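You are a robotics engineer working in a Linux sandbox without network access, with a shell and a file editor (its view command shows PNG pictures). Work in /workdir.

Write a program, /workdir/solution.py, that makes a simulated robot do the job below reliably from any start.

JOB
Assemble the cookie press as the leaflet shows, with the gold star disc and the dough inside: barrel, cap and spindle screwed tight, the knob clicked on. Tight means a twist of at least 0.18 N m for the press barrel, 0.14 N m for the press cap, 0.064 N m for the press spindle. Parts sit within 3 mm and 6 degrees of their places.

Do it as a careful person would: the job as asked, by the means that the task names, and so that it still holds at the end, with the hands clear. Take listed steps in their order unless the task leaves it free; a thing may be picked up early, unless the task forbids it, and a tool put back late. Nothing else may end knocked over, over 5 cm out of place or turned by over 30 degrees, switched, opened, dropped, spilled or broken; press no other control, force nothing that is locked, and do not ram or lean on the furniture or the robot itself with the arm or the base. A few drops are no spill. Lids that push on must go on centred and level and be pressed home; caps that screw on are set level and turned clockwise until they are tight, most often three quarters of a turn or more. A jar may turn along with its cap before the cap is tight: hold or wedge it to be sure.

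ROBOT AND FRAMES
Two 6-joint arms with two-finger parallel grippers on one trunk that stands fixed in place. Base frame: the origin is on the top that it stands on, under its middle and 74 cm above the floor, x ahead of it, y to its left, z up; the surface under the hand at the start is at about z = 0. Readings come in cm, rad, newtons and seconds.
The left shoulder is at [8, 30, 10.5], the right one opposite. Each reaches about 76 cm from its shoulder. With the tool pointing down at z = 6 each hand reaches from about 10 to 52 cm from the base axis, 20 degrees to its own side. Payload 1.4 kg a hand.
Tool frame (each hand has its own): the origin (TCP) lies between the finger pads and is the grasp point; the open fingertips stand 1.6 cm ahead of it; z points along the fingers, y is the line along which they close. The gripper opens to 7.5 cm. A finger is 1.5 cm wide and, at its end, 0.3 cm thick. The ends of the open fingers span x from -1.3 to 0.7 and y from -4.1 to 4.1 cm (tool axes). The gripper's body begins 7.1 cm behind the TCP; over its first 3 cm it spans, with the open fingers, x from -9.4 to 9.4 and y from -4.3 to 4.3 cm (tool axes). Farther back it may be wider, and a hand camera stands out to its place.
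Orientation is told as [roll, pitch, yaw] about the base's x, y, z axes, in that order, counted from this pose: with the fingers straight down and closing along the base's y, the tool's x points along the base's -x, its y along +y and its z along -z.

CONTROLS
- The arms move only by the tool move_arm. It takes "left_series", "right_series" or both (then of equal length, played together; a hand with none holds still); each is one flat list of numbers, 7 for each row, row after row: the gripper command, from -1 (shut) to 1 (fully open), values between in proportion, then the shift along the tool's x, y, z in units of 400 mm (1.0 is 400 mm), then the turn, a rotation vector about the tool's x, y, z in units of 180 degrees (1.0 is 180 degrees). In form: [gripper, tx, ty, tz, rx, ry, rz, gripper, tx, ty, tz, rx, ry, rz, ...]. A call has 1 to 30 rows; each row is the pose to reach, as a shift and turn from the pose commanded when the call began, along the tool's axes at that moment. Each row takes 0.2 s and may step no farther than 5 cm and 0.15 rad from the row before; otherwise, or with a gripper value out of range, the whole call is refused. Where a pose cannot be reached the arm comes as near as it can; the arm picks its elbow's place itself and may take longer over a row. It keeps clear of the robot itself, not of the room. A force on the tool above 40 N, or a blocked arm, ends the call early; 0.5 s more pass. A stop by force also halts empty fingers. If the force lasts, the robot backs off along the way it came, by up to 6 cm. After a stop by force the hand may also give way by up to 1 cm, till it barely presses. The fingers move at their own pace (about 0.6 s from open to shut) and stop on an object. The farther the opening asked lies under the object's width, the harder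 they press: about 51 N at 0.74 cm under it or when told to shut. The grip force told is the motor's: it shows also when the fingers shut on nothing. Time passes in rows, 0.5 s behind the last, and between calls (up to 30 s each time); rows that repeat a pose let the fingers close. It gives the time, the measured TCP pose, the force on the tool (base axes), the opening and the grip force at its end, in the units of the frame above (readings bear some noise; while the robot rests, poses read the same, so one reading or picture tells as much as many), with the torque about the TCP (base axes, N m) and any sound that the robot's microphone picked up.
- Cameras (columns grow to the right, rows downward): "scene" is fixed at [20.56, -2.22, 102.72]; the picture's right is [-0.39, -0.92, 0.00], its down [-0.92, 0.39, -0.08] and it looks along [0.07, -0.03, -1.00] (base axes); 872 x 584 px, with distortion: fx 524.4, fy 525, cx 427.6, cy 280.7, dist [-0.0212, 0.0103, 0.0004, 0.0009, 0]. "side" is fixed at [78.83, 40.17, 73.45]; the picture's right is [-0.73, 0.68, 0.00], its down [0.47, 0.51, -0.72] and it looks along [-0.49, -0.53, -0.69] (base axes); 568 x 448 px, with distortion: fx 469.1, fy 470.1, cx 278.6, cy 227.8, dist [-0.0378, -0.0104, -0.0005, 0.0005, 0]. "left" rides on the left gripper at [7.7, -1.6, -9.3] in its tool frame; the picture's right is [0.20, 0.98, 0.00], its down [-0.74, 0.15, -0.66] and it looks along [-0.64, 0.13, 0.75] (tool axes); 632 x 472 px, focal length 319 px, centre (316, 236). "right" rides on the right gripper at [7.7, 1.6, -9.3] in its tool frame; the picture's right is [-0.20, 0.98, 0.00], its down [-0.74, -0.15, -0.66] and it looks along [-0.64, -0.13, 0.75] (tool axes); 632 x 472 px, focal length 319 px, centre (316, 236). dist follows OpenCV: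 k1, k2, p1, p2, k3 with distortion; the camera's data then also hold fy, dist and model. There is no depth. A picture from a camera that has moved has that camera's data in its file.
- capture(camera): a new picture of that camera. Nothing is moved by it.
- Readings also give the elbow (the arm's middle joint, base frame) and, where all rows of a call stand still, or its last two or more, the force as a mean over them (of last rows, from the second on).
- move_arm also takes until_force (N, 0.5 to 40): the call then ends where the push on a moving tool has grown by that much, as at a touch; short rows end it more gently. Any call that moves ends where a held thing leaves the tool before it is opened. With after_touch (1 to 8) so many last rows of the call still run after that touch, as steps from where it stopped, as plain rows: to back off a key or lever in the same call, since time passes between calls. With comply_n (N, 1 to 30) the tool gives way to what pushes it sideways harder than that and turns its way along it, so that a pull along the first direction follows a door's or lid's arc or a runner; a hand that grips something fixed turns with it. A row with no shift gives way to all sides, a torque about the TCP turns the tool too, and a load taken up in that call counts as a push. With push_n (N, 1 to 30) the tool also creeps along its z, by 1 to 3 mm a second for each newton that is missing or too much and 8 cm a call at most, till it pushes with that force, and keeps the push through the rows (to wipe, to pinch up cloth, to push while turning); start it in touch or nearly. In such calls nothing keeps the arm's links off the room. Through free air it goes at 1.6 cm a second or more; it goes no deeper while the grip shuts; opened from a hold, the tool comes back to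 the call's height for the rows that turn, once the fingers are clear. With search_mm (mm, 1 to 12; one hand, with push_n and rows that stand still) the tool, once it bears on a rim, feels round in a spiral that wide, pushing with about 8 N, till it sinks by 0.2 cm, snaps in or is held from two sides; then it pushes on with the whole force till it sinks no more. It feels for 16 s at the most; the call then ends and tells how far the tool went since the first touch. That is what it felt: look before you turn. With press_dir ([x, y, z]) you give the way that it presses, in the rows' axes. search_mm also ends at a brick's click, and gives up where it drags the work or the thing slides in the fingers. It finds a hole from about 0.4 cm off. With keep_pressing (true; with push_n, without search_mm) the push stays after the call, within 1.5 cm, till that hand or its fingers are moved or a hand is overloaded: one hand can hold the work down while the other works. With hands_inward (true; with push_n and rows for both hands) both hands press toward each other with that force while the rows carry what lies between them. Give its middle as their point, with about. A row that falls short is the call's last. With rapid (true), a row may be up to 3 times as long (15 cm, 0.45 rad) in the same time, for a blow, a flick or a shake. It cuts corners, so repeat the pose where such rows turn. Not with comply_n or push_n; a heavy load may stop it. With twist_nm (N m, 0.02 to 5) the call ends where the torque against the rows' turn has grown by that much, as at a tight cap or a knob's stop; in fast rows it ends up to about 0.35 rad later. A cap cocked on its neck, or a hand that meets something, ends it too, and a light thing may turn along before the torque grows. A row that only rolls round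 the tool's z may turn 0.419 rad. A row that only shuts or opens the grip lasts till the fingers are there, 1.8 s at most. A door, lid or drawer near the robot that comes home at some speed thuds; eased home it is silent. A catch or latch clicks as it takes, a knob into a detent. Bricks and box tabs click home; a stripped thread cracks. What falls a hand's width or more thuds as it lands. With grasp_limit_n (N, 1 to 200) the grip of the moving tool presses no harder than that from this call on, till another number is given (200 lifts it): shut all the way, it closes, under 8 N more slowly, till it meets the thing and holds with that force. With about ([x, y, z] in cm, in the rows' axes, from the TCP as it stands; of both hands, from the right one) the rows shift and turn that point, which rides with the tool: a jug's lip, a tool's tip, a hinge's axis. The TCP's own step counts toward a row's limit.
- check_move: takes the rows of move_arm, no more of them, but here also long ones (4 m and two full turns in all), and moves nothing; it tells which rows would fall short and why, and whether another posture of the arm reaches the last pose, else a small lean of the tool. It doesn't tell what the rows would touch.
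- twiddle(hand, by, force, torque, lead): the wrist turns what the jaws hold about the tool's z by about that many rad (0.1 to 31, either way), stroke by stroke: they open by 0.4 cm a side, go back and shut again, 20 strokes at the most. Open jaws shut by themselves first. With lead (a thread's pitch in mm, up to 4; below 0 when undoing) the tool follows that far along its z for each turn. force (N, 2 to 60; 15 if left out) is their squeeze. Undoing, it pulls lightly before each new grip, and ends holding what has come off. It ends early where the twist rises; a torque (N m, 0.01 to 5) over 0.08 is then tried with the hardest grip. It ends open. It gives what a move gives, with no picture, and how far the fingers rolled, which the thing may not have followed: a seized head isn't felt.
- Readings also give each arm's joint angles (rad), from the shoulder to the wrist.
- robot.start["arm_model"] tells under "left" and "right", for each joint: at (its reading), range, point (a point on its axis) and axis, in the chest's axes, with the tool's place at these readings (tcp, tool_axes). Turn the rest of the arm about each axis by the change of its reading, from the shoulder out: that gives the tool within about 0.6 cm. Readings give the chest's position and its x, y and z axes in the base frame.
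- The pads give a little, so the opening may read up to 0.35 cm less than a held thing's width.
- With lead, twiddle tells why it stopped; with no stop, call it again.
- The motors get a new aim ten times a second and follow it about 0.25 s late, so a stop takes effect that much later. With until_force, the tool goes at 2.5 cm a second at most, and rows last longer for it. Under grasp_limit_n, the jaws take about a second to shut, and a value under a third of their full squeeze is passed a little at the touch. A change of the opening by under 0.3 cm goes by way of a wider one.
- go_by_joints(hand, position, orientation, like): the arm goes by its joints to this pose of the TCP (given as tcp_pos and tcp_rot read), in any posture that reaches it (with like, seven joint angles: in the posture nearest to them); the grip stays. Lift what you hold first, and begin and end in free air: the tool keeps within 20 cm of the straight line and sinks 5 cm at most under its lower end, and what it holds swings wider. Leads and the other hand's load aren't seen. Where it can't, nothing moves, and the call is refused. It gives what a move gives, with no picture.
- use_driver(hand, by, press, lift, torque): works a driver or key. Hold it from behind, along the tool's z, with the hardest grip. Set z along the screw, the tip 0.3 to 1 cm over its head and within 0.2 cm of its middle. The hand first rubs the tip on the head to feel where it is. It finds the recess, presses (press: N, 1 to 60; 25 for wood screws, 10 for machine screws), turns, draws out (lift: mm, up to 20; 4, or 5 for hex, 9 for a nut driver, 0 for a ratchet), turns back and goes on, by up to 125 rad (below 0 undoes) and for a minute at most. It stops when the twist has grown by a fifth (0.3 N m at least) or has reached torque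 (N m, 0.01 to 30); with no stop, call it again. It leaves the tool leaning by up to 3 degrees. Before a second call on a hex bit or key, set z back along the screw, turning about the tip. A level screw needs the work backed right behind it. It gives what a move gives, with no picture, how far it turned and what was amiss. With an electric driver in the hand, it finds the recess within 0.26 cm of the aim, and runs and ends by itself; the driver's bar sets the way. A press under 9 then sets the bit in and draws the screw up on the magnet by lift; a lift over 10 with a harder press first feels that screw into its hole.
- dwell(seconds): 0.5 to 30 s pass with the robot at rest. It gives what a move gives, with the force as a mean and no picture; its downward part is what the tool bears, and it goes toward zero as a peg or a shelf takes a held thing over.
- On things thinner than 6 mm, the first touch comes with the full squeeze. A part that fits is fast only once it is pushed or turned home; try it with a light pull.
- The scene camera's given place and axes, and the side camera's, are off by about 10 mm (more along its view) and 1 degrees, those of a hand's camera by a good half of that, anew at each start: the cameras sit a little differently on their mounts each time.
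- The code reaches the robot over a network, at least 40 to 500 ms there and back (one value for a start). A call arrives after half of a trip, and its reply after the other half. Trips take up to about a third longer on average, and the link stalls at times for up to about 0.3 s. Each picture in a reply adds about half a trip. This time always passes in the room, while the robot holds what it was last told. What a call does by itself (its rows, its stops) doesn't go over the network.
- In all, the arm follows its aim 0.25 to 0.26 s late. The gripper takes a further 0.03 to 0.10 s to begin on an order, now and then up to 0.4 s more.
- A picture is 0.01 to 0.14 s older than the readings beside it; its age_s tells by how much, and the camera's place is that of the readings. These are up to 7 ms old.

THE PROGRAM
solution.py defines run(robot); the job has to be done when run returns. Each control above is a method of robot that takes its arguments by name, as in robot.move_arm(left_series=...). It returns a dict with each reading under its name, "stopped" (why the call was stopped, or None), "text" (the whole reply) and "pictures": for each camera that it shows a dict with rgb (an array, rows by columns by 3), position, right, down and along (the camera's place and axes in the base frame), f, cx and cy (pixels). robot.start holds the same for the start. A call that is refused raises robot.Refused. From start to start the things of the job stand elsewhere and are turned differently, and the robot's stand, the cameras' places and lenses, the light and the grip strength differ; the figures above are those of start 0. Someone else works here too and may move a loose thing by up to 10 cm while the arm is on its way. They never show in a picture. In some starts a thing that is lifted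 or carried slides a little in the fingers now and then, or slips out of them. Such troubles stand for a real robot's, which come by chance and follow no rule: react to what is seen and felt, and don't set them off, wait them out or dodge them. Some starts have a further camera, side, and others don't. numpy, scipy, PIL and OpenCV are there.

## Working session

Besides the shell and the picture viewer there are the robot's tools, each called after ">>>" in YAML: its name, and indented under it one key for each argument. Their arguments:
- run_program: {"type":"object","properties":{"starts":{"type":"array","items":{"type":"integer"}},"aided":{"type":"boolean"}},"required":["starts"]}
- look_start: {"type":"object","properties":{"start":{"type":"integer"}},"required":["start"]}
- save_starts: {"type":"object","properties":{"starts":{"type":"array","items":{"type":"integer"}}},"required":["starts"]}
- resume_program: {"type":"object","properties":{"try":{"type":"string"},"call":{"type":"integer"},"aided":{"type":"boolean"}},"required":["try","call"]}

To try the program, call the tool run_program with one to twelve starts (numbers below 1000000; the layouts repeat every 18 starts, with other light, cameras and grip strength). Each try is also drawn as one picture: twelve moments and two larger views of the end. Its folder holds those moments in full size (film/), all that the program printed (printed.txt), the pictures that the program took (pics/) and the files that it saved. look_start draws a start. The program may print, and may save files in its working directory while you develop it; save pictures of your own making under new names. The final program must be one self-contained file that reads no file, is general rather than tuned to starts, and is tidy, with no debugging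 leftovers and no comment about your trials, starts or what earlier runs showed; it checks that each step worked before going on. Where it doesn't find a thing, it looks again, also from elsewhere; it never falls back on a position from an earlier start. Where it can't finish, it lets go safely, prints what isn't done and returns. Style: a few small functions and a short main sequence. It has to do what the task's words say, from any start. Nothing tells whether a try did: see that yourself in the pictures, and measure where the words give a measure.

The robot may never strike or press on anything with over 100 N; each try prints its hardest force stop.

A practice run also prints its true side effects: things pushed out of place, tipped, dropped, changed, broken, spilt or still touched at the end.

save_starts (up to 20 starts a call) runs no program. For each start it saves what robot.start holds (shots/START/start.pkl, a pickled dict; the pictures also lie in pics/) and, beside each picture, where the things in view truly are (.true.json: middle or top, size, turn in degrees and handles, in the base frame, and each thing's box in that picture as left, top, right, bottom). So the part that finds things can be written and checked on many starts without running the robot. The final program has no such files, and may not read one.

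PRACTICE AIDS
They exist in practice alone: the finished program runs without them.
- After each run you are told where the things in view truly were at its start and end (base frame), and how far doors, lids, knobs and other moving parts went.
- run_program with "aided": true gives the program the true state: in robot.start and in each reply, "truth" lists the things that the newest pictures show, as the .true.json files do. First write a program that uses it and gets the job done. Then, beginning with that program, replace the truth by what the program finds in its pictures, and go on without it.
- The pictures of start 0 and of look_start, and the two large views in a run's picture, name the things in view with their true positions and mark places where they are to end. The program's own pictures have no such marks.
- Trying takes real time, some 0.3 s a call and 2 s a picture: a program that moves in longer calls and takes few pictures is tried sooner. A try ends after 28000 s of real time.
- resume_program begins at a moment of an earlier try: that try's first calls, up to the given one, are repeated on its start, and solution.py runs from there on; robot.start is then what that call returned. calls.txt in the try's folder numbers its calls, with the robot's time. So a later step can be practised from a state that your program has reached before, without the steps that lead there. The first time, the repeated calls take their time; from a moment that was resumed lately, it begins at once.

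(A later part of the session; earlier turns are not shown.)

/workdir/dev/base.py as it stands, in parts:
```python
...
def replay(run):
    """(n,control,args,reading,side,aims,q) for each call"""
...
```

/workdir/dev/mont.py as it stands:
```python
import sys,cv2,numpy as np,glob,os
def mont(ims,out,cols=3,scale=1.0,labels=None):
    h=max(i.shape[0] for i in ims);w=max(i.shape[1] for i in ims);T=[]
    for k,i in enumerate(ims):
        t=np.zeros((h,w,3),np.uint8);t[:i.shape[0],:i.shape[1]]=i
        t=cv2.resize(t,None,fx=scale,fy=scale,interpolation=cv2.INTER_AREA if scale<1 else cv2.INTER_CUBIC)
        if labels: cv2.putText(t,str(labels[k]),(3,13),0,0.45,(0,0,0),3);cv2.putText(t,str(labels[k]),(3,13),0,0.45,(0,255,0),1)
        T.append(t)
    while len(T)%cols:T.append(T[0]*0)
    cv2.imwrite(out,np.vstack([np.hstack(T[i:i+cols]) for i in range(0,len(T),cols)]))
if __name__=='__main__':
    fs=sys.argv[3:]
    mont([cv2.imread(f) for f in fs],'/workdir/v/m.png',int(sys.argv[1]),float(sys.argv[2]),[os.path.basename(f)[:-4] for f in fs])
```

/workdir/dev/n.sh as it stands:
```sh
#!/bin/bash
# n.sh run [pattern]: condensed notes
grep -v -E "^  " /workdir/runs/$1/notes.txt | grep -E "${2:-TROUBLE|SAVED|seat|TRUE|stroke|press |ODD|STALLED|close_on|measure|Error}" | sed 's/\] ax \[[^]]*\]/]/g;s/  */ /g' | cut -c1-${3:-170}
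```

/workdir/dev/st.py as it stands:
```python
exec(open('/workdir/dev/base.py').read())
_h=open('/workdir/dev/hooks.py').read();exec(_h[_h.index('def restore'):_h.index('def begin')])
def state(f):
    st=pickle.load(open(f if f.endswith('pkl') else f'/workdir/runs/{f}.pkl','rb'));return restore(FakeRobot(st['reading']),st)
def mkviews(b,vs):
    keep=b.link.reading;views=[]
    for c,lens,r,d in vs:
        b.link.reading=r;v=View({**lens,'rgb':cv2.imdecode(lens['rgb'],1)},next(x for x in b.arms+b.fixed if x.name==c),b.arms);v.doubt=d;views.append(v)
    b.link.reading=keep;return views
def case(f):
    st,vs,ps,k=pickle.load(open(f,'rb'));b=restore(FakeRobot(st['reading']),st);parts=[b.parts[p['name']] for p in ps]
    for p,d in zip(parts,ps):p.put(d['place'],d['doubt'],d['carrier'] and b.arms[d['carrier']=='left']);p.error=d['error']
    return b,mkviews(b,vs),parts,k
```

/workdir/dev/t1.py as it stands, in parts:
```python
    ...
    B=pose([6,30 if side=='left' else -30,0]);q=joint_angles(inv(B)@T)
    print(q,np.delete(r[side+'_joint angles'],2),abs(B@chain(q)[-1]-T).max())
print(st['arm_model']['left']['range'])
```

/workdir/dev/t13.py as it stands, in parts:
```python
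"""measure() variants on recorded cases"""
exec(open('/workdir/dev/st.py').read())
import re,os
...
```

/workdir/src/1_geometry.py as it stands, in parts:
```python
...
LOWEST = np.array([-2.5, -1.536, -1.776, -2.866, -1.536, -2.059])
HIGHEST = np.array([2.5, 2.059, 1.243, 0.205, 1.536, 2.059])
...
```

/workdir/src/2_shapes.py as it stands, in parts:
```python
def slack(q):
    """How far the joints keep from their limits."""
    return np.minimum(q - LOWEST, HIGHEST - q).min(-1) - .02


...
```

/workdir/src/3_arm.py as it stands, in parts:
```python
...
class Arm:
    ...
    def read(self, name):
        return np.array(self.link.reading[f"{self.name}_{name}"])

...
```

```bash
cd /workdir; cat dev/hooks.py dev/base.py; for s in 21 23; do echo == $s; ls runs/035_start$s | tr '\n' ' ' | cut -c1-900; echo; dev/n.sh 035_start$s | tail -22; done
```

```text
# ---------------------------------------------------------------- DEV hooks
import pickle,time,sys,traceback,zlib,base64
np.set_printoptions(precision=2,suppress=True,linewidth=220)
import resource
DEV={'t0':time.time(),'n':0,'pic':0,'log':[],'truth':{}}
def note(*a,level=1):
    s=' '.join(f'{x:.2f}' if isinstance(x,(float,np.floating)) else str(x) for x in a)
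    with open('notes.txt','a') as f:f.write(f"{'  '*(level-1)}[{DEV['n']} {time.time()-DEV['t0']:.0f}s] {s}\n")
NAMES={'press foot ring':'foot','star disc':'disc','sealing ring':'seal','dough roll':'dough','press piston':'piston','press barrel':'barrel','press cap':'cap','press spindle':'spindle','press knob':'knob','slit disc':'slit disc'}
_do=Link.do
def do(self,control,**k):
    _do(self,control,**k);DEV['n']+=1;r=self.reading
    DEV['log'].append((DEV['n'],control,k,{a:b for a,b in r.items() if a!='pictures'}))
    odd={a[:60]:str(v)[:140] for a,v in r.items() if v and not a.startswith(('left_','right_','chest','truth','text','pict','clock','stopped ')) and 'allow a turn' not in a}
    if odd:note('ODD',odd)
Link.do=do
_look=Bench.look
def look(self,*c):
    v=_look(self,*c);DEV['n']+=len(c)
    for x in v:x.reading={a:b for a,b in self.link.reading.items() if a!='pictures'}
    return v
Bench.look=look
def truth(bench,*names):
    r=bench.link.robot.capture(camera='scene');DEV['n']+=1
    t={NAMES.get(x['name']):x for x in r.get('truth',[])}
    DEV['truth']=t;note('TRUE',*[f"{n} {t[n]['centre']} t{t[n]['tilt']} y{t[n]['yaw']:.0f};" for n in names if n in t])
def crop(v,t,things=(),size=300):
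    T=v.sees(t.carrier)@t.pose();m=apply(T,t.middle);c=v.pixels(m)[0];r=(t.size+1.2)*v.lens['f']/m[0,2]*norm(m)/m[0,2];k=size/2/r
    im=cv2.warpAffine(v.lens['rgb'][...,::-1].copy(),np.array([[k,0,size/2-k*c.real],[0,k,size/2-k*c.imag]]),(size,size),flags=cv2.INTER_CUBIC)
    for x,col in zip(things,((0,255,0),(255,255,0),(255,0,255))):
        U=v.pixels(apply(v.sees(x.carrier)@x.pose(),v.looks(x,things)[0]))
        for u in (U[v.free[v.index(U)]>0]-c)*k:
            if abs(u)<size:cv2.circle(im,(round(u.real+size/2),round(u.imag+size/2)),1,col,-1)
    return im
_refit=Bench.refit
def refit(self,views,*parts,**k):
    hand=views[0].camera in self.arms
    if hand:pickle.dump((dump(self),dumpviews(views),[pv(p) for p in parts],k),open(f"case_{DEV['n']:04d}_{parts[0].name}.pkl",'wb'))
    b=[p.pose() for p in parts];m=_refit(self,views,*parts,**k)
    note('refit',m,*[f'{p.name} {(p.pose()-T)[:3,3]} ax {(p.pose()-T)[:3,2]}' for p,T in zip(parts,b)],level=1 if hand or m<.45 else 2)
    if hand:cv2.imwrite(f"fit_{DEV['n']:04d}_{parts[0].name}.jpg",np.hstack([crop(v,parts[0],parts) for v in views]))
    return m
Bench.refit=refit
_close=close_on
def close_on(bench,part,plan,force):
    note('close_on',part.name,plan.arm.name,plan.cost,'lean',np.degrees(np.arctan2(-plan.tool[2,0],-plan.tool[2,2])),'h',plan.grasp.height,part.centre())
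    try:_close(bench,part,plan,force)
    finally:note(' width',plan.arm.read('width'),'miss',(inv(part.world()@plan.tool)@plan.arm.tcp())[:3,3],'bias',plan.arm.bias*1000)
def pv(p):return {**vars(p),'carrier':p.carrier and p.carrier.name}
def dump(bench):
    return {'n':DEV['n'],'reading':{a:b for a,b in bench.link.reading.items() if a!='pictures'},'lost':bench.lost,'board':vars(bench.board),'fixed':[vars(c) for c in bench.fixed],
        'arms':[{**vars(a),'link':None,'held':a.held and a.held.name} for a in bench.arms],'parts':{k:pv(p) for k,p in bench.parts.items()}}
def dumpviews(views):return [(v.camera.name,{**v.lens,'rgb':cv2.imencode('.png',v.lens['rgb'])[1]},v.reading,v.doubt) for v in views]
def save(bench,tag):
    bench.link.do('dwell',seconds=.5);pickle.dump(dump(bench),open(f'state_{tag}.pkl','wb'));note('SAVED',tag)
def restore(robot,st):
    b=Bench.__new__(Bench);b.link=Link(robot);mk=lambda C,d:(lambda o:(vars(o).update(d),o)[1])(C.__new__(C))
    b.board=mk(Board,st['board']);b.fixed=[mk(Thing,d) for d in st['fixed']];b.arms=[mk(Arm,d) for d in st['arms']];b.parts={k:mk(Part,d) for k,d in st['parts'].items()};b.lost=set(st['lost'])
    b.fittings=[Part(name,b.board.pose()@pose([x,y,BOARD[2]])) for name,x,y in FITTINGS]
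    for a in b.arms:a.link=b.link;a.supposed=None;a.held=a.held and b.parts[a.held]
    for k,p in b.parts.items():
        p.carrier=p.carrier and b.arms[p.carrier=='left']
        if not hasattr(p,'levels'):
            p.levels={k:0};left=len(p.faces)-len(PROFILES[k])
            for m in LEVELS if k=='foot' else ():
                if left>0:p.levels[m]=LEVELS[m][1];left-=len(PROFILES[m])
        p.add(k,0)
    if 'left_width' not in robot.start:b.link.reading=st['reading']
    return b
def begin(robot):
    """Bench after the survey: from a stored state where there is one."""
    S=pickle.loads(zlib.decompress(base64.b64decode(STATES)))
    if 'resume' in S:DEV['n']=S['resume']['n'];return restore(robot,S['resume'])
    key=tuple(np.round(robot.start['pictures']['scene']['position'],1))
    if key in S:
        b=restore(robot,S[key])
        for arm in b.arms:
            arm.aim=arm.joints();arm.renew_aim();x,y,_=chain(arm.aim)[-1][:3,3]
            arm.move(route([arm.aim,*joint_angles(pose([(x,y,14),(x,y,18)],[0*Y,-.2*Y])@DOWN),PARK]))
    else:b=Bench(robot);b.survey()
    save(b,'survey');return b
def run(robot):
    try:main(robot)
    except Exception:s=traceback.format_exc();note(s);print(s[-120:])
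    finally:pickle.dump(DEV['log'],open('log.pkl','wb'));print('took',round(time.time()-DEV['t0']),'cpu',round(time.process_time()),'MB',resource.getrusage(0).ru_maxrss//1000)
import pickle,glob,time,sys
for _f in sorted(glob.glob('/workdir/src/[0-9]*.py')):exec(compile(open(_f).read(),_f,'exec'))
np.set_printoptions(precision=2,suppress=True,linewidth=220);cv2.setNumThreads(1)
MO={'left':pose([7.75,-1.6,-9.31],[-.5995,-.488,1.3025]),'right':pose([7.75,1.6,-9.31],[-.515,-.633,1.690])}
NAMES={'press foot ring':'foot','star disc':'disc','sealing ring':'seal','dough roll':'dough','press piston':'piston','press barrel':'barrel','press cap':'cap','press spindle':'spindle','press knob':'knob','slit disc':'slit disc'}
def truth_poses(tr):
    o={}
    for t in tr:
        if t['name'] in NAMES:
            a,y=np.radians([t['tilt'],t['yaw']-90]);n=NAMES[t['name']]
            o[n]=pose(t['centre'])@about(Z,y)@about(Y,a)@along(Z,-Part(n).height/2)
        elif 'board' in t['name']:o['board']=pose([*t['centre'][:2],0])@about(Z,np.radians(t['yaw']+90))
    return o
class FakeRobot:
    def __init__(s,start):s.start=start
def load(n):
    st,L=pickle.load(open(f'/workdir/runs/020_start{n}/log.pkl','rb'));r=Link(FakeRobot(st));arms={s:Arm(r,s) for s in('right','left')};views=[];tr=[];cams=dict(arms)
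    for c,reading,cap in L:
        p=cap['pictures'][c];tr+=cap['truth'];reading=dict(reading)
        if c in arms:
            arms[c].mount=MO[c];T=told_pose(p)@inv(MO[c])@DOWN;reading[c+'_tcp_pos']=T[:3,3];reading[c+'_tcp_rot']=Rotation.from_matrix(T[:3,:3]).as_euler('xyz')
        else:cams[c]=Thing(told_pose(p),np.array([1,1,1.5,.017,.017,.017]))
        r.reading=reading
        cams[c].wood=np.array([150,110,75],'f4')
        views.append(View(p,cams[c],list(arms.values())))
    return cams,views,truth_poses(tr)
def overlay(view,things,k=1):
    im=cv2.resize(view.lens['rgb'][...,::-1]*(.6+.4*view.free[...,None]),None,fx=k,fy=k,interpolation=cv2.INTER_CUBIC).clip(0,255).astype('u1')
    for t in things:
        if isinstance(t,Fingers) and t.carrier is not view.camera:continue
        for u in view.pixels(apply(view.sees(t.carrier)@t.pose(),view.looks(t,things)[0])):
            if abs(u)<3000:cv2.circle(im,(int((u.real+.5)*k),int((u.imag+.5)*k)),int(k>1.5),(0,255,0),-1)
    return im
def sheet(ims,cols,scale=1,f='/workdir/v/m.png'):
    h=max(i.shape[0] for i in ims);w=max(i.shape[1] for i in ims);ims=[np.pad(i,((0,h-i.shape[0]),(0,w-i.shape[1]),(0,0))) for i in ims];ims+=[0*ims[0]]*(-len(ims)%cols)
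    cv2.imwrite(f,cv2.resize(np.vstack([np.hstack(ims[i:i+cols]) for i in range(0,len(ims),cols)]),None,fx=scale,fy=scale,interpolation=cv2.INTER_AREA))
STARTS=[18,19,21,23,24,25,26,28,29,30,31,34]
def loadcal(n):
    cams,views,tp=load(n)
    for k,(e,w) in pickle.load(open(f'/workdir/dev/cal/cal{n}.pkl','rb'))[0].items():cams[k].error,cams[k].wood=e,w
    return cams,views,{k:board_at(T) if k=='board' else Part(k,T,RESTING*.05) for k,T in tp.items()}
def crop(v,t,things=(),size=260,dots=True):
    T=v.sees(t.carrier)@t.pose();m=apply(T,t.middle);c=v.pixels(m)[0];r=1.25*t.size*v.lens['f']/m[0,2]*norm(m)/m[0,2];k=size/2/r
    im=cv2.warpAffine(v.lens['rgb'][...,::-1].copy(),np.array([[k,0,size/2-k*c.real],[0,k,size/2-k*c.imag]]),(size,size),flags=cv2.INTER_CUBIC)
    if dots:
        for x in {t,*things}:
            if isinstance(x,Part):
                for u in (v.pixels(apply(v.sees(x.carrier)@x.pose(),v.looks(x,things)[0]))-c)*k:
                    if abs(u)<size:cv2.circle(im,(round(u.real+size/2),round(u.imag+size/2)),1,(0,255,0),-1)
    return im
def board_at(T):
    b=Board();b.put(T,RESTING*.05);return b
def note(*a,**k):pass
def replay(run):
    """(n,control,args,reading,side,aims,q) for each call"""
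    aim={};out=[]
    for n,c,k,r in pickle.load(open(f'/workdir/runs/{run}/log.pkl','rb')):
        l=Link(FakeRobot(r));side=k.get('hand') or next((s for s in('right','left') if s+'_series' in k),None);rows=None
        if side is None:side=out[-1][4] if out else 'right'
        a=Arm(l,side)
        if c=='go_by_joints':aim[side]=inv(a.foot)@pose(k['position'],Rotation.from_euler('xyz',k['orientation']).as_rotvec())@DOWN
        if c=='move_arm' and side in aim:
            T=aim[side]@nudge(np.reshape(k[side+'_series'],(-1,7))[:,1:]*np.repeat([40,np.pi],3));aim[side]=T[-1];rows=joint_angles(T)
        out.append((n,c,k,r,side,rows if rows is not None else joint_angles(aim[side])[None] if side in aim else a.joints()[None],a.joints()))
        if r['stopped']:aim[side]=chain(a.joints())[-1]
    return out
== 21
calls.txt case_0071_foot.pkl case_0077_foot.pkl case_0080_foot.pkl case_0086_foot.pkl case_0098_disc.pkl case_0106_disc.pkl case_0133_disc.pkl case_0140_disc.pkl film film.png fit_0071_foot.jpg fit_0077_foot.jpg fit_0080_foot.jpg fit_0086_foot.jpg fit_0098_disc.jpg fit_0106_disc.jpg fit_0133_disc.jpg fit_0140_disc.jpg log.pkl notes.txt pics printed.txt solution.py state_disc0.pkl state_disc1.pkl state_disc2.pkl state_disc3.pkl state_foot0.pkl state_survey.pkl 

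[60 550s] SAVED survey
[67 556s] SAVED foot0
[67 557s] close_on foot right 0.55 lean -0.00 h 2.40 [ 21.6 -23.95 1.77]
[94 602s] SAVED disc0
[94 603s] close_on disc left 2.27 lean 10.00 h 0.17 [30.56 13.41 2.84]
[107 626s] ODD {'stopped': 'stopped in row 7 (left hand): the held thing left the tool; the commanded pose is now the measured one'}
[107 626s] TROUBLE disc the left arm was stopped: stopped in row 7 (left hand): the held thing left the tool; the commanded pose is now the measured one
[129 662s] SAVED disc1
[129 663s] close_on disc left 2.26 lean 10.00 h 0.17 [30.44 13.49 2.8 ]
[140 682s] TROUBLE disc I find no way to handle the disc
[149 694s] SAVED disc2
[149 695s] TROUBLE disc I find no way to handle the disc
[156 705s] SAVED disc3
[156 706s] TROUBLE disc I find no way to handle the disc
[163 716s] TRUE seal [38.5, 11.7, 2.8] t0 y-90; foot [20.9, -12.2, 1.7] t0 y-175; cap [25.2, -35.4, 2.2] t16 y-146; disc [21.3, 30.1, 27.4] t40 y-88; slit disc [30.5, 21.
== 23
calls.txt case_0072_foot.pkl case_0081_foot.pkl case_0084_foot.pkl case_0090_foot.pkl case_0104_disc.pkl case_0110_disc.pkl case_0116_disc.pkl case_0124_disc.pkl case_0132_disc.pkl case_0140_disc.pkl case_0148_disc.pkl case_0156_disc.pkl case_0164_disc.pkl case_0174_foot.pkl case_0187_seal.pkl case_0195_seal.pkl film film.png fit_0072_foot.jpg fit_0081_foot.jpg fit_0084_foot.jpg fit_0090_foot.jpg fit_0104_disc.jpg fit_0110_disc.jpg fit_0116_disc.jpg fit_0124_disc.jpg fit_0132_disc.jpg fit_0140_disc.jpg fit_0148_disc.jpg fit_0156_disc.jpg fit_0164_disc.jpg fit_0174_foot.jpg fit_0187_seal.jpg fit_0195_seal.jpg log.pkl notes.txt pics printed.txt solution.py state_disc0.pkl state_foot0.pkl state_seal0.pkl state_seal1.pkl state_seal2.pkl state_seal3.pkl state_survey.pkl 

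[132 684s] measure [0.2 3.94 0.04]
[133 686s] TRUE foot [36.6, -2.7, 2.9] t0 y-119; disc [36.8, -2.6, 5.4] t1 y51;
[140 712s] measure [0.2 3.93 0.02]
[141 714s] TRUE foot [36.6, -2.6, 2.9] t0 y-119; disc [36.8, -2.5, 5.4] t3 y51;
[148 743s] measure [0.19 3.94 0.01]
[149 745s] TRUE foot [36.6, -2.6, 2.9] t0 y-119; disc [36.7, -2.4, 5.4] t2 y51;
[156 773s] measure [0.19 3.94 0.01]
[157 775s] TRUE foot [36.6, -2.6, 2.9] t0 y-118; disc [36.7, -2.4, 5.4] t3 y51;
[164 806s] measure [0.17 3.91 0.01]
[165 808s] TRUE foot [36.5, -2.6, 2.9] t0 y-118; disc [36.6, -2.4, 5.4] t3 y51;
[174 823s] seat disc [0.03 1.12 0.01] [0.08 0. 0.56]
[175 824s] TRUE foot [35.9, -3.1, 2.9] t0 y-120; disc [36.1, -2.8, 3.4] t29 y54;
[183 832s] SAVED seal0
[183 833s] close_on seal left 2.27 lean 10.00 h 0.20 [38.83 11.67 2.87]
[195 855s] TROUBLE seal I find no way to handle the seal
[203 870s] SAVED seal1
[203 871s] TROUBLE seal I find no way to handle the seal
[210 882s] SAVED seal2
[210 883s] TROUBLE seal I find no way to handle the seal
[217 891s] SAVED seal3
[217 892s] TROUBLE seal I find no way to handle the seal
[224 903s] TRUE seal [21.7, 30.0, 27.8] t41 y-111; foot [35.9, -3.1, 2.9] t0 y-120; cap [35.6, -16.0, 2.7] t0 y-61; disc [36.1, -2.8, 3.4] t29 y54; slit disc [30.5, 21.2,
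```

```bash
cd /workdir; dev/n.sh 035_start23 . | head -50 | cut -c1-200; cd runs; python3 ../dev/mont.py 3 .8 035_start21/fit_0098* 035_start21/fit_0106* 035_start21/fit_0140* 035_start23/fit_0110* 035_start23/fit_0195* 035_start23/fit_0116* 035_start23/fit_0148* 035_start23/fit_0164* 035_start23/fit_0174*
```

```text
[59 316s] seek seal 1.29 [38.99 11.68 2.84] [-0. 0. 1.]
[59 321s] seek foot 1.12 [36.78 2.96 2.93] [-0.01 0. 1. ]
[59 323s] seek cap 1.31 [ 36.12 -16.07 2.73] [-0. 0. 1.]
[59 326s] seek disc 1.04 [30.96 13.18 2.78] [0. 0. 1.]
[59 330s] seek slit disc 1.11 [30.96 21.22 2.78] [0. 0. 1.]
[59 336s] seek knob 1.41 [ 19.75 -35.7 1.44] [ 0. 0. -1.]
[59 370s] seek dough 1.20 [ 21.62 -16.94 1.83] [ 1. -0.01 -0. ]
[59 420s] seek barrel 1.04 [20.24 0.02 2.47] [-1. 0.02 0. ]
[59 425s] seek piston 1.12 [ 46.82 -33.29 2.77] [-0. 0. 1.]
[59 459s] seek spindle 0.87 [ 39.21 -32.72 2.22] [0.01 0.99 0.12]
[59 482s] learned 18 [0.71 0.67 0.68 0.62 0.64 0.65 0.7 0.69 0.58 0.62 0.65 0.69 0.65 0.7 0.72 0.66 0.72 0.66]
[60 500s] SAVED survey
[67 510s] SAVED foot0
[67 515s] plan foot goal 0 of 6 0.87
[67 515s] close_on foot right 0.87 lean -0.00 h 2.40 [36.64 2.94 2.95]
[72 525s] fits [0.47 0.88 0.46 0.88 0.45 0.88]
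[72 525s] refit 0.88 foot [-0.17 -0.07 -0.03]
[78 540s] width 5.85 miss [-0.06 0.15 0.06] bias [ 0.55 -4.26 -1.65 1.65 -0.1 0.77]
[81 545s] fits [0.46 0.69 0.46 0.69 0.44 0.69]
[81 545s] refit 0.69 foot [ 0.09 0. -0.04]
[84 549s] fits [0.49 0.71 0.48 0.72 0.47 0.72]
[84 549s] refit 0.71 foot [-0. 0. 0.]
[90 559s] fits [0.52 0.88]
[90 559s] refit 0.88 foot [ 0.01 -0.02 0.02]
[99 570s] SAVED disc0
[99 572s] plan disc goal 0 of 7 2.24
[99 572s] close_on disc right 2.24 lean -0.00 h 0.17 [30.81 13.19 2.82]
[104 581s] fits [0.56 0.83 0.54 0.84 0.53 0.84]
[104 581s] refit 0.83 disc [-0.18 -0.04 -0.04]
[107 587s] width 4.72 miss [-0.12 0.16 0.34] bias [ 0.17 -5.31 -0.7 -0.67 -0.87 0.53]
[110 595s] fits [0.59 0.43 0.58 0.43 0.57 0.43]
[110 595s] refit 0.43 disc [-0.18 -0.01 0.33]
[116 620s] fits [0.47 0.32 0.51 0.57 0.5 0.57]
[116 620s] refit 0.57 disc [ 0.24 -0.02 -0.33] foot [ 0.1 -0.04 0.01]
[116 620s] measure [0.24 4.42 0.04]
[117 623s] TRUE foot [36.7, -2.7, 2.9] t0 y-119; disc [36.4, -2.6, 5.8] t2 y52;
[124 653s] fits [0.52 0.58]
[124 653s] refit 0.58 disc [ 0.05 0.01 -0.05] foot [-0.1 0.12 -0.01]
[124 653s] measure [0.09 4.14 0. ]
[125 655s] TRUE foot [36.6, -2.7, 2.9] t0 y-119; disc [36.7, -2.7, 5.5] t1 y51;
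[132 684s] fits [0.5 0.5 0.55 0.59]
[132 684s] refit 0.59 disc [-0.11 -0.01 0.03] foot [-0.07 0. -0.01]
[132 684s] measure [0.2 3.94 0.04]
[133 686s] TRUE foot [36.6, -2.7, 2.9] t0 y-119; disc [36.8, -2.6, 5.4] t1 y51;
[140 712s] fits [0.56 0.57]
[140 712s] refit 0.57 disc [-0.02 0. 0.02] foot [ 0.03 0.02 -0.01]
[140 712s] measure [0.2 3.93 0.02]
[141 714s] TRUE foot [36.6, -2.6, 2.9] t0 y-119; disc [36.8, -2.5, 5.4] t3 y51;
[148 743s] fits [0.56 0.55]
[148 743s] refit 0.55 disc [ 0.01 0. -0.01] foot [-0.09 0.03 -0.01]
```

View /workdir/v/m.png

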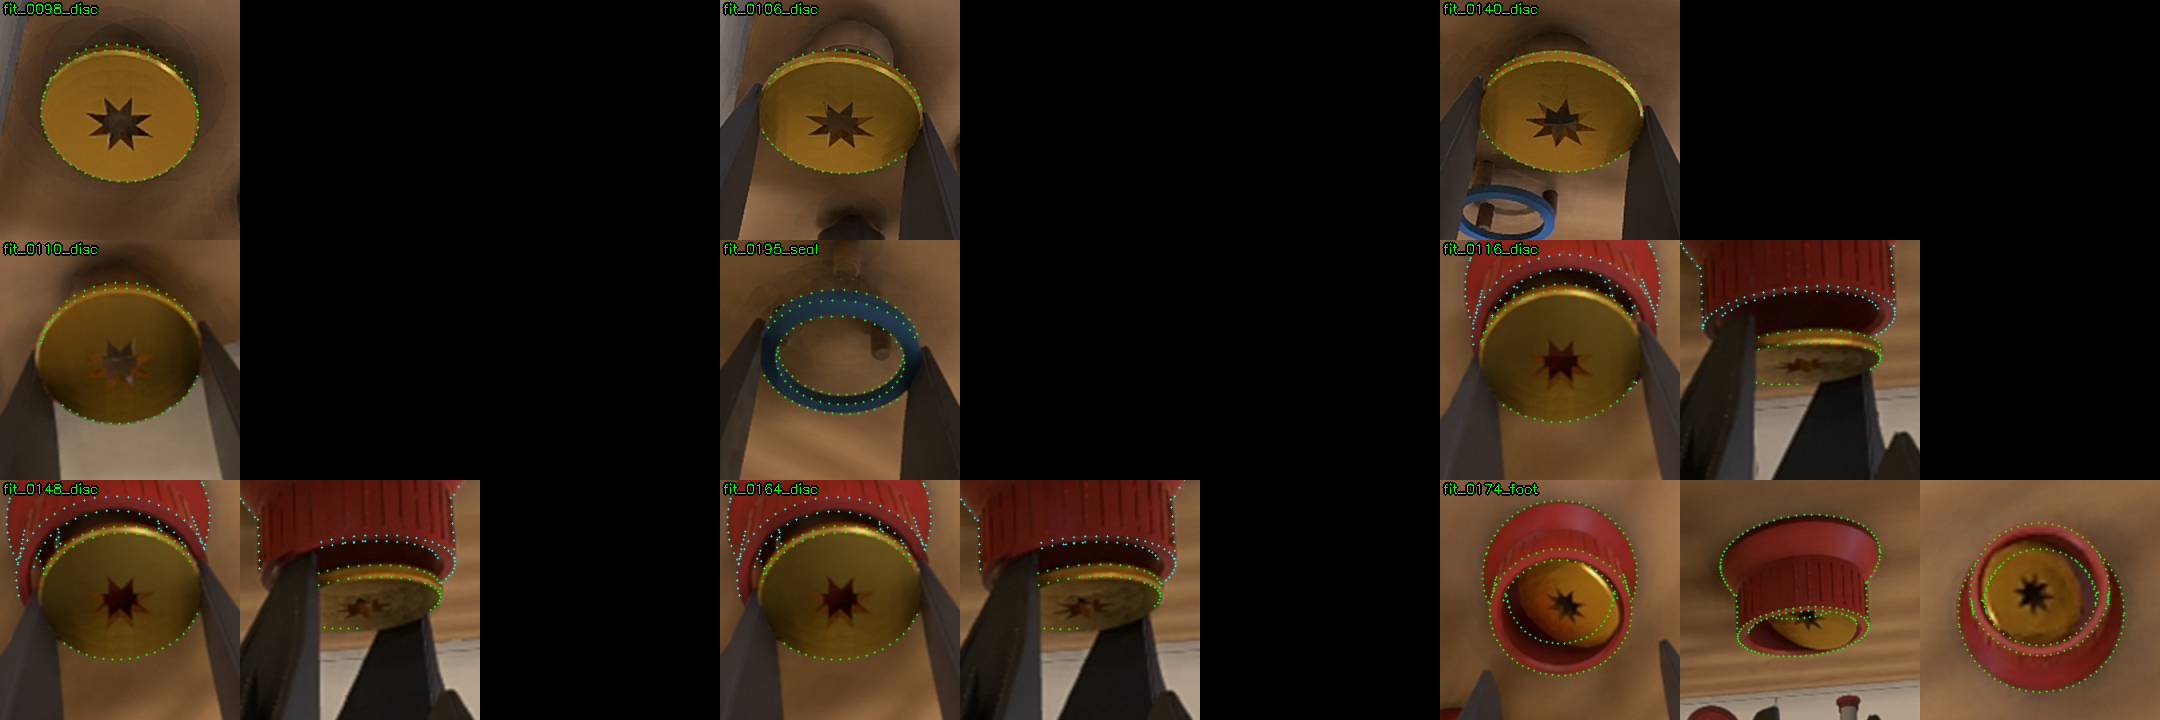

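```bash
cd /workdir; for s in 19 26 28 30 31 35; do echo == $s; dev/n.sh 035_start$s "TROUBLE|ODD|close_on|Error" 190 | grep -v "torque grew" | head -32; done
```

```text
== 19
[67 561s] close_on foot right 0.62 lean -0.00 h 2.40 [20.82 -7.94 2.59]
[95 617s] close_on disc left 2.31 lean 10.00 h 0.17 [26.32 14.37 2.82]
[141 700s] close_on seal left 2.33 lean 10.00 h 0.20 [34.35 12.73 2.89]
[191 804s] close_on barrel left 0.59 lean 25.00 h 9.70 [44.53 18.8 6.76]
[232 883s] close_on foot right -17.75 lean 10.00 h 9.70 [ 28.22 -10.1 8.23]
[334 1151s] close_on foot right 0 lean 10.00 h 9.70 [28.27 -9.81 7.76]
[342 1169s] close_on foot left 3.03 lean 80.00 h 2.40 [ 29.46 -12.1 8.69]
[378 1293s] close_on dough right 1.75 lean 25.00 h 7.10 [24.5 3.53 5.27]
[439 1403s] close_on piston right 1.69 lean 25.00 h 2.55 [ 44.45 -18.96 2.83]
[488 1485s] close_on cap right 2.86 lean -30.00 h 1 [ 17.36 -21.98 1.53]
[497 1499s] ODD {'right hand out of reach, approached as far as the arm can': "row 4 (row 4: the arm would meet the robot's body; short by 0.4 cm and 0.017 rad)"}
[497 1499s] TROUBLE cap the right arm was stopped: out of reach
[506 1511s] close_on cap left 2.56 lean 35.00 h 1 [ 17.17 -22.28 1.61]
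[518 1530s] ODD {'stopped': 'stopped in row 9 (left hand): the held thing left the tool; the commanded pose is now the measured one'}
[518 1530s] TROUBLE cap the left arm was stopped: stopped in row 9 (left hand): the held thing left the tool; the commanded pose is now the measured one
[541 1578s] close_on cap right 2.57 lean 15.00 h 1 [ 18.57 -18.74 1.51]
[607 1704s] close_on foot right -13.75 lean 10.00 h 1 [28.61 -9.99 9.09]
[724 1933s] close_on foot right 0 lean 20.00 h 1 [28.24 -9.48 8.68]
[733 1946s] close_on foot left 3.16 lean 80.00 h 2.40 [ 29.65 -12.03 9.58]
[771 2037s] close_on spindle right 6.96 lean -80.00 h 3.80 [ 28.04 -35.55 2.19]
[788 2069s] close_on spindle left 4.53 lean 95.00 h 6.50 [26.67 0.64 23.24]
[836 2163s] close_on foot left -5.75 lean 50.00 h 6.50 [28.06 -9.88 12.95]
[838 2166s] ODD {'left hand out of reach, approached as far as the arm can': "row 5 (row 5: the arm can't take that pose from this posture; short by 2.2 cm and 0.105 rad)"}
[838 2166s] TROUBLE spindle the left arm was stopped: out of reach
[848 2176s] close_on foot left -5.75 lean 50.00 h 6.50 [28.1 -9.88 12.8 ]
[1050 2533s] close_on foot right 0 lean 30.00 h 6.50 [28.23 -9.96 12.04]
[1059 2551s] close_on foot left 2.78 lean 70.00 h 2.40 [ 29.59 -12.35 12.69]
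[1096 2660s] close_on knob right 1.76 lean 50.00 h 1.70 [40.75 3.84 2.69]
[1206 2855s] TROUBLE knob the knob does not go in
[1246 2919s] ODD {'heard': 'snap'}
== 26
[67 547s] close_on foot right 0.47 lean -0.00 h 2.40 [29.17 -5.86 2.32]
[96 602s] close_on disc left 1.93 lean -0.00 h 0.17 [36.05 13.74 2.78]
[107 621s] ODD {'stopped': 'stopped in row 8 (left hand): the held thing left the tool; the commanded pose is now the measured one'}
[107 621s] TROUBLE disc the left arm was stopped: stopped in row 8 (left hand): the held thing left the tool; the commanded pose is now the measured one
[133 666s] TROUBLE disc I don't see the disc at the press
[157 702s] close_on disc left 2.14 lean -0.00 h 0.17 [34.7 12.51 2.08]
[202 788s] close_on seal left 2.33 lean 10.00 h 0.20 [44.09 12.21 2.81]
[245 862s] close_on barrel left 0.53 lean 25.00 h 9.70 [40.87 29.37 6.66]
[286 938s] close_on foot right -25.00 lean -0.00 h 9.70 [19.97 -5.37 6.96]
[375 1157s] close_on foot right 0 lean -0.00 h 9.70 [20.2 -5.35 6.49]
[384 1175s] close_on foot left 3.36 lean 75.00 h 2.40 [21.06 -7.85 7.41]
[420 1300s] close_on dough right 1.58 lean 15.00 h 7.10 [ 27.1 -20.4 4.02]
[470 1381s] close_on piston right 1.46 lean 15.00 h 2.55 [31.32 3.47 2.27]
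[530 1477s] close_on cap right 2.03 lean 15.00 h 2.50 [ 27.4 -28.9 1.5]
[574 1561s] close_on foot right -25.00 lean -0.00 h 1 [20.37 -5.57 7.85]
[661 1760s] close_on foot right 0 lean 20.00 h 1 [20.37 -5.71 7.39]
[669 1773s] close_on foot left 3.37 lean 75.00 h 2.40 [21.39 -8.43 8.31]
[703 1850s] close_on spindle right 5.01 lean -65.00 h 3.80 [ 46.69 -26.65 2.21]
[750 1917s] close_on foot right -7.25 lean 30.00 h 6.50 [20.52 -5.91 11.61]
[949 2241s] close_on foot right 0 lean 20.00 h 6.50 [20.58 -5.95 10.78]
[957 2257s] close_on foot left 2.92 lean 70.00 h 2.40 [21.55 -8.54 11.42]
[990 2316s] close_on knob left 1.84 lean 50.00 h 1.70 [ 50.4 -17.78 2.63]
[1032 2387s] ODD {'heard': 'snap'}
== 28
[67 547s] close_on foot left 0.62 lean -0.00 h 2.40 [30.61 2.97 2.95]
[95 602s] close_on disc left 1.82 lean -0.00 h 0.17 [31.27 12.82 2.81]
[141 681s] close_on seal left 2.06 lean -0.00 h 0.20 [39.28 11.34 2.87]
[185 762s] close_on barrel left 0.55 lean 25.00 h 9.70 [38.26 27.05 6.73]
[232 851s] close_on foot right -25.00 lean -0.00 h 9.70 [22.29 -3.98 6.98]
[320 1065s] close_on foot right 0 lean -0.00 h 9.70 [22.26 -3.65 6.47]
[328 1081s] close_on foot left 3.27 lean 80.00 h 2.40 [23.19 -6.08 7.45]
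[362 1189s] close_on dough right 1.75 lean 25.00 h 7.10 [ 47.44 -22.05 5.27]
[417 1275s] close_on piston right 3.14 lean 65.00 h 0.70 [ 37.04 -39.58 2.41]
[428 1306s] TROUBLE piston I find no way to handle the piston
[436 1340s] TROUBLE piston I find no way to handle the piston
[443 1365s] TROUBLE piston I find no way to handle the piston
[450 1386s] TROUBLE piston I find no way to handle the piston
== 30
[67 543s] close_on foot right 0.52 lean -0.00 h 2.40 [ 31.54 -12.05 2.93]
[94 594s] close_on disc left 1.85 lean -0.00 h 0.17 [30.47 13.83 2.81]
[150 713s] close_on seal left 1.96 lean -0.00 h 0.20 [38.49 12.34 2.85]
[198 803s] close_on barrel left 0.53 lean 25.00 h 9.70 [46.86 22.57 6.73]
[247 904s] close_on foot right -24.00 lean -0.00 h 9.70 [19.19 -5.85 7. ]
[336 1118s] close_on foot right 0 lean 20.00 h 9.70 [18.88 -5.57 6.52]
[345 1138s] close_on foot left 3.98 lean 75.00 h 2.40 [19.58 -7.96 7.5 ]
[380 1248s] close_on dough left 1.74 lean 25.00 h 7.10 [28.48 4.58 5.23]
[431 1331s] close_on piston right 1.45 lean 15.00 h 2.55 [37.4 5.22 2.77]
[487 1424s] close_on cap right 1.99 lean 15.00 h 1 [44.87 -9.3 2.74]
[534 1506s] close_on foot right -25.00 lean -0.00 h 1 [18.12 -5.8 7.84]
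[622 1706s] close_on foot right 0 lean -0.00 h 1 [17.92 -5.69 7.42]
[630 1717s] close_on foot left 3.35 lean 80.00 h 2.40 [18.75 -8.53 8.3 ]
[632 1725s] ODD {'left hand out of reach, approached as far as the arm can': "row 13 (row 13: the arm can't take that pose from this posture; short by 1.8 cm and 0.017 rad)"}
[633 1727s] TROUBLE cap the robot refused: row 1 steps farther than a row can; nothing moved
[637 1733s] TROUBLE cap the robot refused: row 1 steps farther than a row can; nothing moved
[638 1735s] TROUBLE cap the robot refused: row 1 steps farther than a row can; nothing moved
[639 1736s] TROUBLE cap the robot refused: row 1 steps farther than a row can; nothing moved
== 31
[67 546s] close_on foot left 0.96 lean -0.00 h 2.40 [40.99 2.26 2.99]
[71 555s] TROUBLE foot the foot is not where I saw it
[79 571s] close_on foot left 0.88 lean -0.00 h 2.40 [41. 2.26 2.99]
[83 579s] TROUBLE foot the foot is not where I saw it
[105 617s] close_on foot left 0.70 lean -0.00 h 2.40 [34.5 2.48 2.93]
[132 662s] close_on disc left 1.77 lean -0.00 h 0.17 [25.3 12.88 2.85]
[190 806s] close_on seal left 1.83 lean -0.00 h 0.20 [33.35 11.36 2.89]
[234 886s] close_on barrel left 0.51 lean 25.00 h 9.70 [33.4 -7.5 6.73]
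[275 955s] close_on foot left -17.75 lean 10.00 h 9.70 [28.03 2.94 8.2 ]
[378 1221s] close_on foot right 0 lean 20.00 h 9.70 [28.88 3.38 7.83]
[386 1239s] close_on foot left 3.29 lean 80.00 h 2.40 [30.48 1.41 8.78]
[421 1354s] close_on dough right 2.78 lean -95.00 h 7.10 [16.14 -0.28 1.9 ]
[436 1379s] close_on dough left 3.25 lean 35.00 h 7.10 [30.03 0.95 24.31]
[446 1413s] TROUBLE dough the fingers missed the dough
[463 1447s] close_on dough left 3.46 lean 50.00 h 7.10 [30.49 0.69 24.17]
[474 1475s] TROUBLE dough the fingers missed the dough
[491 1505s] close_on dough left 3.53 lean 50.00 h 7.10 [30.46 0.76 24.1 ]
[503 1536s] ODD {'heard': 'thud'}
[508 1544s] TROUBLE dough the dough does not sit in the fingers
[531 1577s] close_on dough right 2.86 lean -50.00 h 7.10 [38.7 -5.16 3.07]
[597 1675s] close_on piston right 1.72 lean 25.00 h 2.55 [ 41.53 -11.18 2.82]
[646 1734s] close_on cap left 2.38 lean 25.00 h 1 [ 15.69 -21.37 1.55]
[697 1809s] close_on foot left -13.75 lean 10.00 h 1 [28.29 3.77 9.12]
[814 2026s] close_on foot left 0 lean 10.00 h 1 [28.56 4.46 8.71]
[822 2037s] close_on foot right 3.11 lean 80.00 h 2.40 [30.14 6.99 9.55]
[855 2117s] close_on spindle right 2.40 lean 80.00 h 6.50 [ 34.39 -18.75 2.18]
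[928 2289s] close_on foot left -7.25 lean 30.00 h 6.50 [28.25 4.42 12.89]
[1126 2632s] close_on foot left 0 lean 30.00 h 6.50 [28.29 4.42 12.09]
[1136 2645s] close_on foot right 2.63 lean 70.00 h 2.40 [29.82 6.82 12.68]
[1172 2721s] close_on knob right 1.57 lean 35.00 h 1.70 [ 27.96 -37.99 2.6 ]
[1211 2785s] ODD {'heard': 'snap'}
== 35
[68 545s] close_on foot right 0.67 lean -0.00 h 2.40 [ 38.23 -10.98 2.94]
[95 599s] close_on disc left 1.84 lean -0.00 h 0.17 [30.17 13.51 2.79]
[128 662s] TROUBLE disc the right arm has no clear way
[180 797s] close_on seal left 2.13 lean -0.00 h 0.20 [38.19 11.98 2.85]
[192 825s] ODD {'right hand out of reach, approached as far as the arm can': 'row 18 (row 18: the arm would meet the other arm; short by 2.3 cm and 0.0 rad)'}
[197 832s] ODD {'left hand out of reach, approached as far as the arm can': 'row 4 (row 4: the arm would meet the other arm; short by 0.4 cm and 0.035 rad)'}
[197 832s] TROUBLE seal the left arm was stopped: out of reach
[243 925s] close_on barrel left 0.54 lean 25.00 h 9.70 [46.81 7.39 6.73]
[286 1007s] close_on foot right -13.50 lean 20.00 h 9.70 [34.09 -2.08 8.21]
[400 1293s] close_on foot right 0 lean 20.00 h 9.70 [34.28 -1.94 7.73]
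[408 1308s] close_on foot left 3.80 lean 80.00 h 2.40 [35.97 -3.91 8.67]
[442 1413s] close_on dough left 4.05 lean 95.00 h 7.10 [20.23 5.05 1.78]
[508 1532s] close_on piston right 1.71 lean 25.00 h 2.55 [ 29.91 -13.49 2.74]
[566 1625s] close_on cap right 2.71 lean -30.00 h 2.50 [ 33.16 -36.82 2.72]
[619 1720s] close_on foot right -11.50 lean 20.00 h 1 [34.32 -2.34 9.1 ]
[745 1962s] close_on foot right 0 lean 20.00 h 1 [34.74 -1.66 8.65]
[754 1975s] close_on foot left 3.22 lean 80.00 h 2.40 [36.69 -3.87 9.54]
[789 2063s] close_on spindle left 0.77 lean 35.00 h 6.50 [21.68 -4.21 4.24]
[840 2152s] close_on foot right -7.00 lean 40.00 h 6.50 [34.72 -2.14 12.84]
[1031 2501s] close_on foot right 0 lean 30.00 h 6.50 [34.77 -1.95 12.04]
[1041 2515s] close_on foot left 2.82 lean 70.00 h 2.40 [36.63 -3.94 12.67]
[1074 2619s] close_on knob right 1.61 lean 35.00 h 1.70 [ 42.37 -19.28 2.65]
[1099 2653s] close_on knob left 1.49 lean 35.00 h 1.70 [16.68 -2.54 1.44]
[1124 2680s] close_on knob left 1.49 lean 35.00 h 1.70 [16.82 -2.09 1.42]
[1150 2708s] TROUBLE knob I can't bring the knob to the press
[1157 2715s] close_on knob left 1.52 lean 35.00 h 1.70 [17.22 -0.94 1.39]
[1196 2778s] ODD {'heard': 'snap'}
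```

```bash
cd /workdir; cat > dev/t14.py <<'E'
exec(open('/workdir/dev/st.py').read())
np.set_printoptions(precision=3)
for run,ns in (('035_start30',(631,632,633)),('035_start19',(497,498,837,838,839)),('035_start35',(192,197))):
    print(run)
    for n,c,k,r,side,rows,q in replay(run):
        if n in ns:
            print(n,c,side,'q',q,'read',r[side+'_joint angles'],'slack',slack(rows).min()+.02)
            key=[a for a in r if 'out of reach' in a]
            if key:
                print(r[key[0]]);import re;i=int(re.findall(r'row (\d+)',r[key[0]])[0]);print(len(rows),rows[max(i-3,0):i+1]);print([l for l in r['text'].split('\n') if not l.startswith(('left_','right_','chest'))])
print(LOWEST,HIGHEST)
E
python3 dev/t14.py
```

```text
035_start30
631 move_arm left q [ 0.021 -0.818 -0.007 -0.039 -0.025 -0.009] read [-0.021, -0.819, 0.0, 1.806, 1.29, 1.546, -0.009] slack 0.2326500271738842
632 move_arm left q [ 1.811 -0.657  0.096  1.724 -0.356  3.033] read [1.332, -1.051, 0.0, 1.862, 1.166, 1.929, -0.108] slack -1.510826938270027
row 13 (row 13: the arm can't take that pose from this posture; short by 1.8 cm and 0.017 rad)
14 [[ 1.947 -0.531  0.054  1.66  -0.254  2.979]
 [ 1.943 -0.63   0.087  1.716 -0.24   2.99 ]
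 [-1.203 -1.01   0.089 -0.241  0.226 -0.14 ]
 [-1.207 -0.956  0.14  -0.335  0.211 -0.13 ]]
['clock: 1240.4', "left hand out of reach, approached as far as the arm can: row 13 (row 13: the arm can't take that pose from this posture; short by 1.8 cm and 0.017 rad)", "left joints allow a turn about the tool's z of: [0.0, 0.0]"]
633 move_arm right q [ 0.673 -0.15   0.128 -0.139  0.325 -0.241] read [0.674, -0.15, 0.0, 1.939, 1.192, 1.246, 0.243] slack 0.34685739003713084
035_start19
497 move_arm right q [ 1.172  0.099  0.588 -0.227 -0.284  0.658] read [1.171, 0.099, 0.0, 2.398, 1.103, 1.855, -0.66] slack 0.4248124955791873
row 4 (row 4: the arm would meet the robot's body; short by 0.4 cm and 0.017 rad)
15 [[ 1.168  0.108  0.595 -0.237 -0.267  0.653]
 [ 1.177  0.135  0.571 -0.22  -0.286  0.665]
 [ 1.159  0.084  0.618 -0.252 -0.249  0.642]
 [ 1.176  0.131  0.575 -0.222 -0.284  0.663]]
['clock: 870.0', "right hand out of reach, approached as far as the arm can: row 4 (row 4: the arm would meet the robot's body; short by 0.4 cm and 0.017 rad)", "right joints allow a turn about the tool's z of: [0.0, 0.0]"]
498 dwell right q [ 1.171  0.099  0.587 -0.227 -0.285  0.66 ] read [1.171, 0.099, 0.0, 2.398, 1.103, 1.857, -0.658] slack 0.4416124955791876
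837 move_arm left q [ 0.018 -0.819 -0.006 -0.041 -0.012 -0.001] read [-0.016, -0.819, 0.0, 1.805, 1.29, 1.56, 0.0] slack 0.23265002717388275
838 move_arm left q [-0.139 -0.946 -0.087 -0.236  0.057 -0.022] read [0.141, -0.946, 0.0, 1.724, 1.093, 1.628, -0.021] slack -2.2053708894362267
row 5 (row 5: the arm can't take that pose from this posture; short by 2.2 cm and 0.105 rad)
17 [[-0.014 -0.918 -0.072 -0.195 -0.046 -0.049]
 [-0.019 -0.951 -0.09  -0.251 -0.062 -0.066]
 [ 3.118 -0.565 -0.058  2.022  0.079  3.057]
 [ 3.113 -0.518 -0.067  2.09   0.095  3.039]]
['clock: 1506.0', "left hand out of reach, approached as far as the arm can: row 5 (row 5: the arm can't take that pose from this posture; short by 2.2 cm and 0.105 rad)", "left joints allow a turn about the tool's z of: [0.0, 0.0]"]
839 dwell left q [-0.162 -0.947 -0.086 -0.237  0.079 -0.016] read [0.14, -0.946, 0.0, 1.724, 1.093, 1.627, -0.023] slack 0.5738945612558992
035_start35
192 move_arm right q [ 1.228  0.075 -0.398 -0.045 -0.526 -0.514] read [1.227, 0.075, 0.0, 1.414, 1.285, 2.096, 0.513] slack 0.15303049587302378
row 18 (row 18: the arm would meet the other arm; short by 2.3 cm and 0.0 rad)
20 [[ 1.152  0.032 -0.392 -0.05  -0.496 -0.484]
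 [ 1.233  0.086 -0.407 -0.057 -0.532 -0.519]
 [ 1.235  0.072 -0.297 -0.152 -0.532 -0.52 ]
 [ 1.236  0.057 -0.188 -0.246 -0.533 -0.522]]
['clock: 390.9', 'right hand out of reach, approached as far as the arm can: row 18 (row 18: the arm would meet the other arm; short by 2.3 cm and 0.0 rad)', "right joints allow a turn about the tool's z of: [1.571, 0.0]"]
197 move_arm left q [-0.784  0.575 -0.52  -0.132  0.012  1.582] read [0.784, 0.576, 0.0, 1.292, 1.197, 1.581, 1.583] slack 0.31199550914461516
row 4 (row 4: the arm would meet the other arm; short by 0.4 cm and 0.035 rad)
16 [[-0.792  0.566 -0.513 -0.142  0.025  1.581]
 [-0.787  0.58  -0.526 -0.133  0.014  1.588]
 [-0.777  0.607 -0.55  -0.116 -0.005  1.6  ]
 [-0.796  0.556 -0.503 -0.149  0.032  1.577]]
['clock: 394.8', 'left hand out of reach, approached as far as the arm can: row 4 (row 4: the arm would meet the other arm; short by 0.4 cm and 0.035 rad)', "left joints allow a turn about the tool's z of: [0.0, -0.349]"]
[-2.5   -1.536 -1.776 -2.866 -1.536 -2.059] [2.5   2.059 1.243 0.205 1.536 2.059]
```

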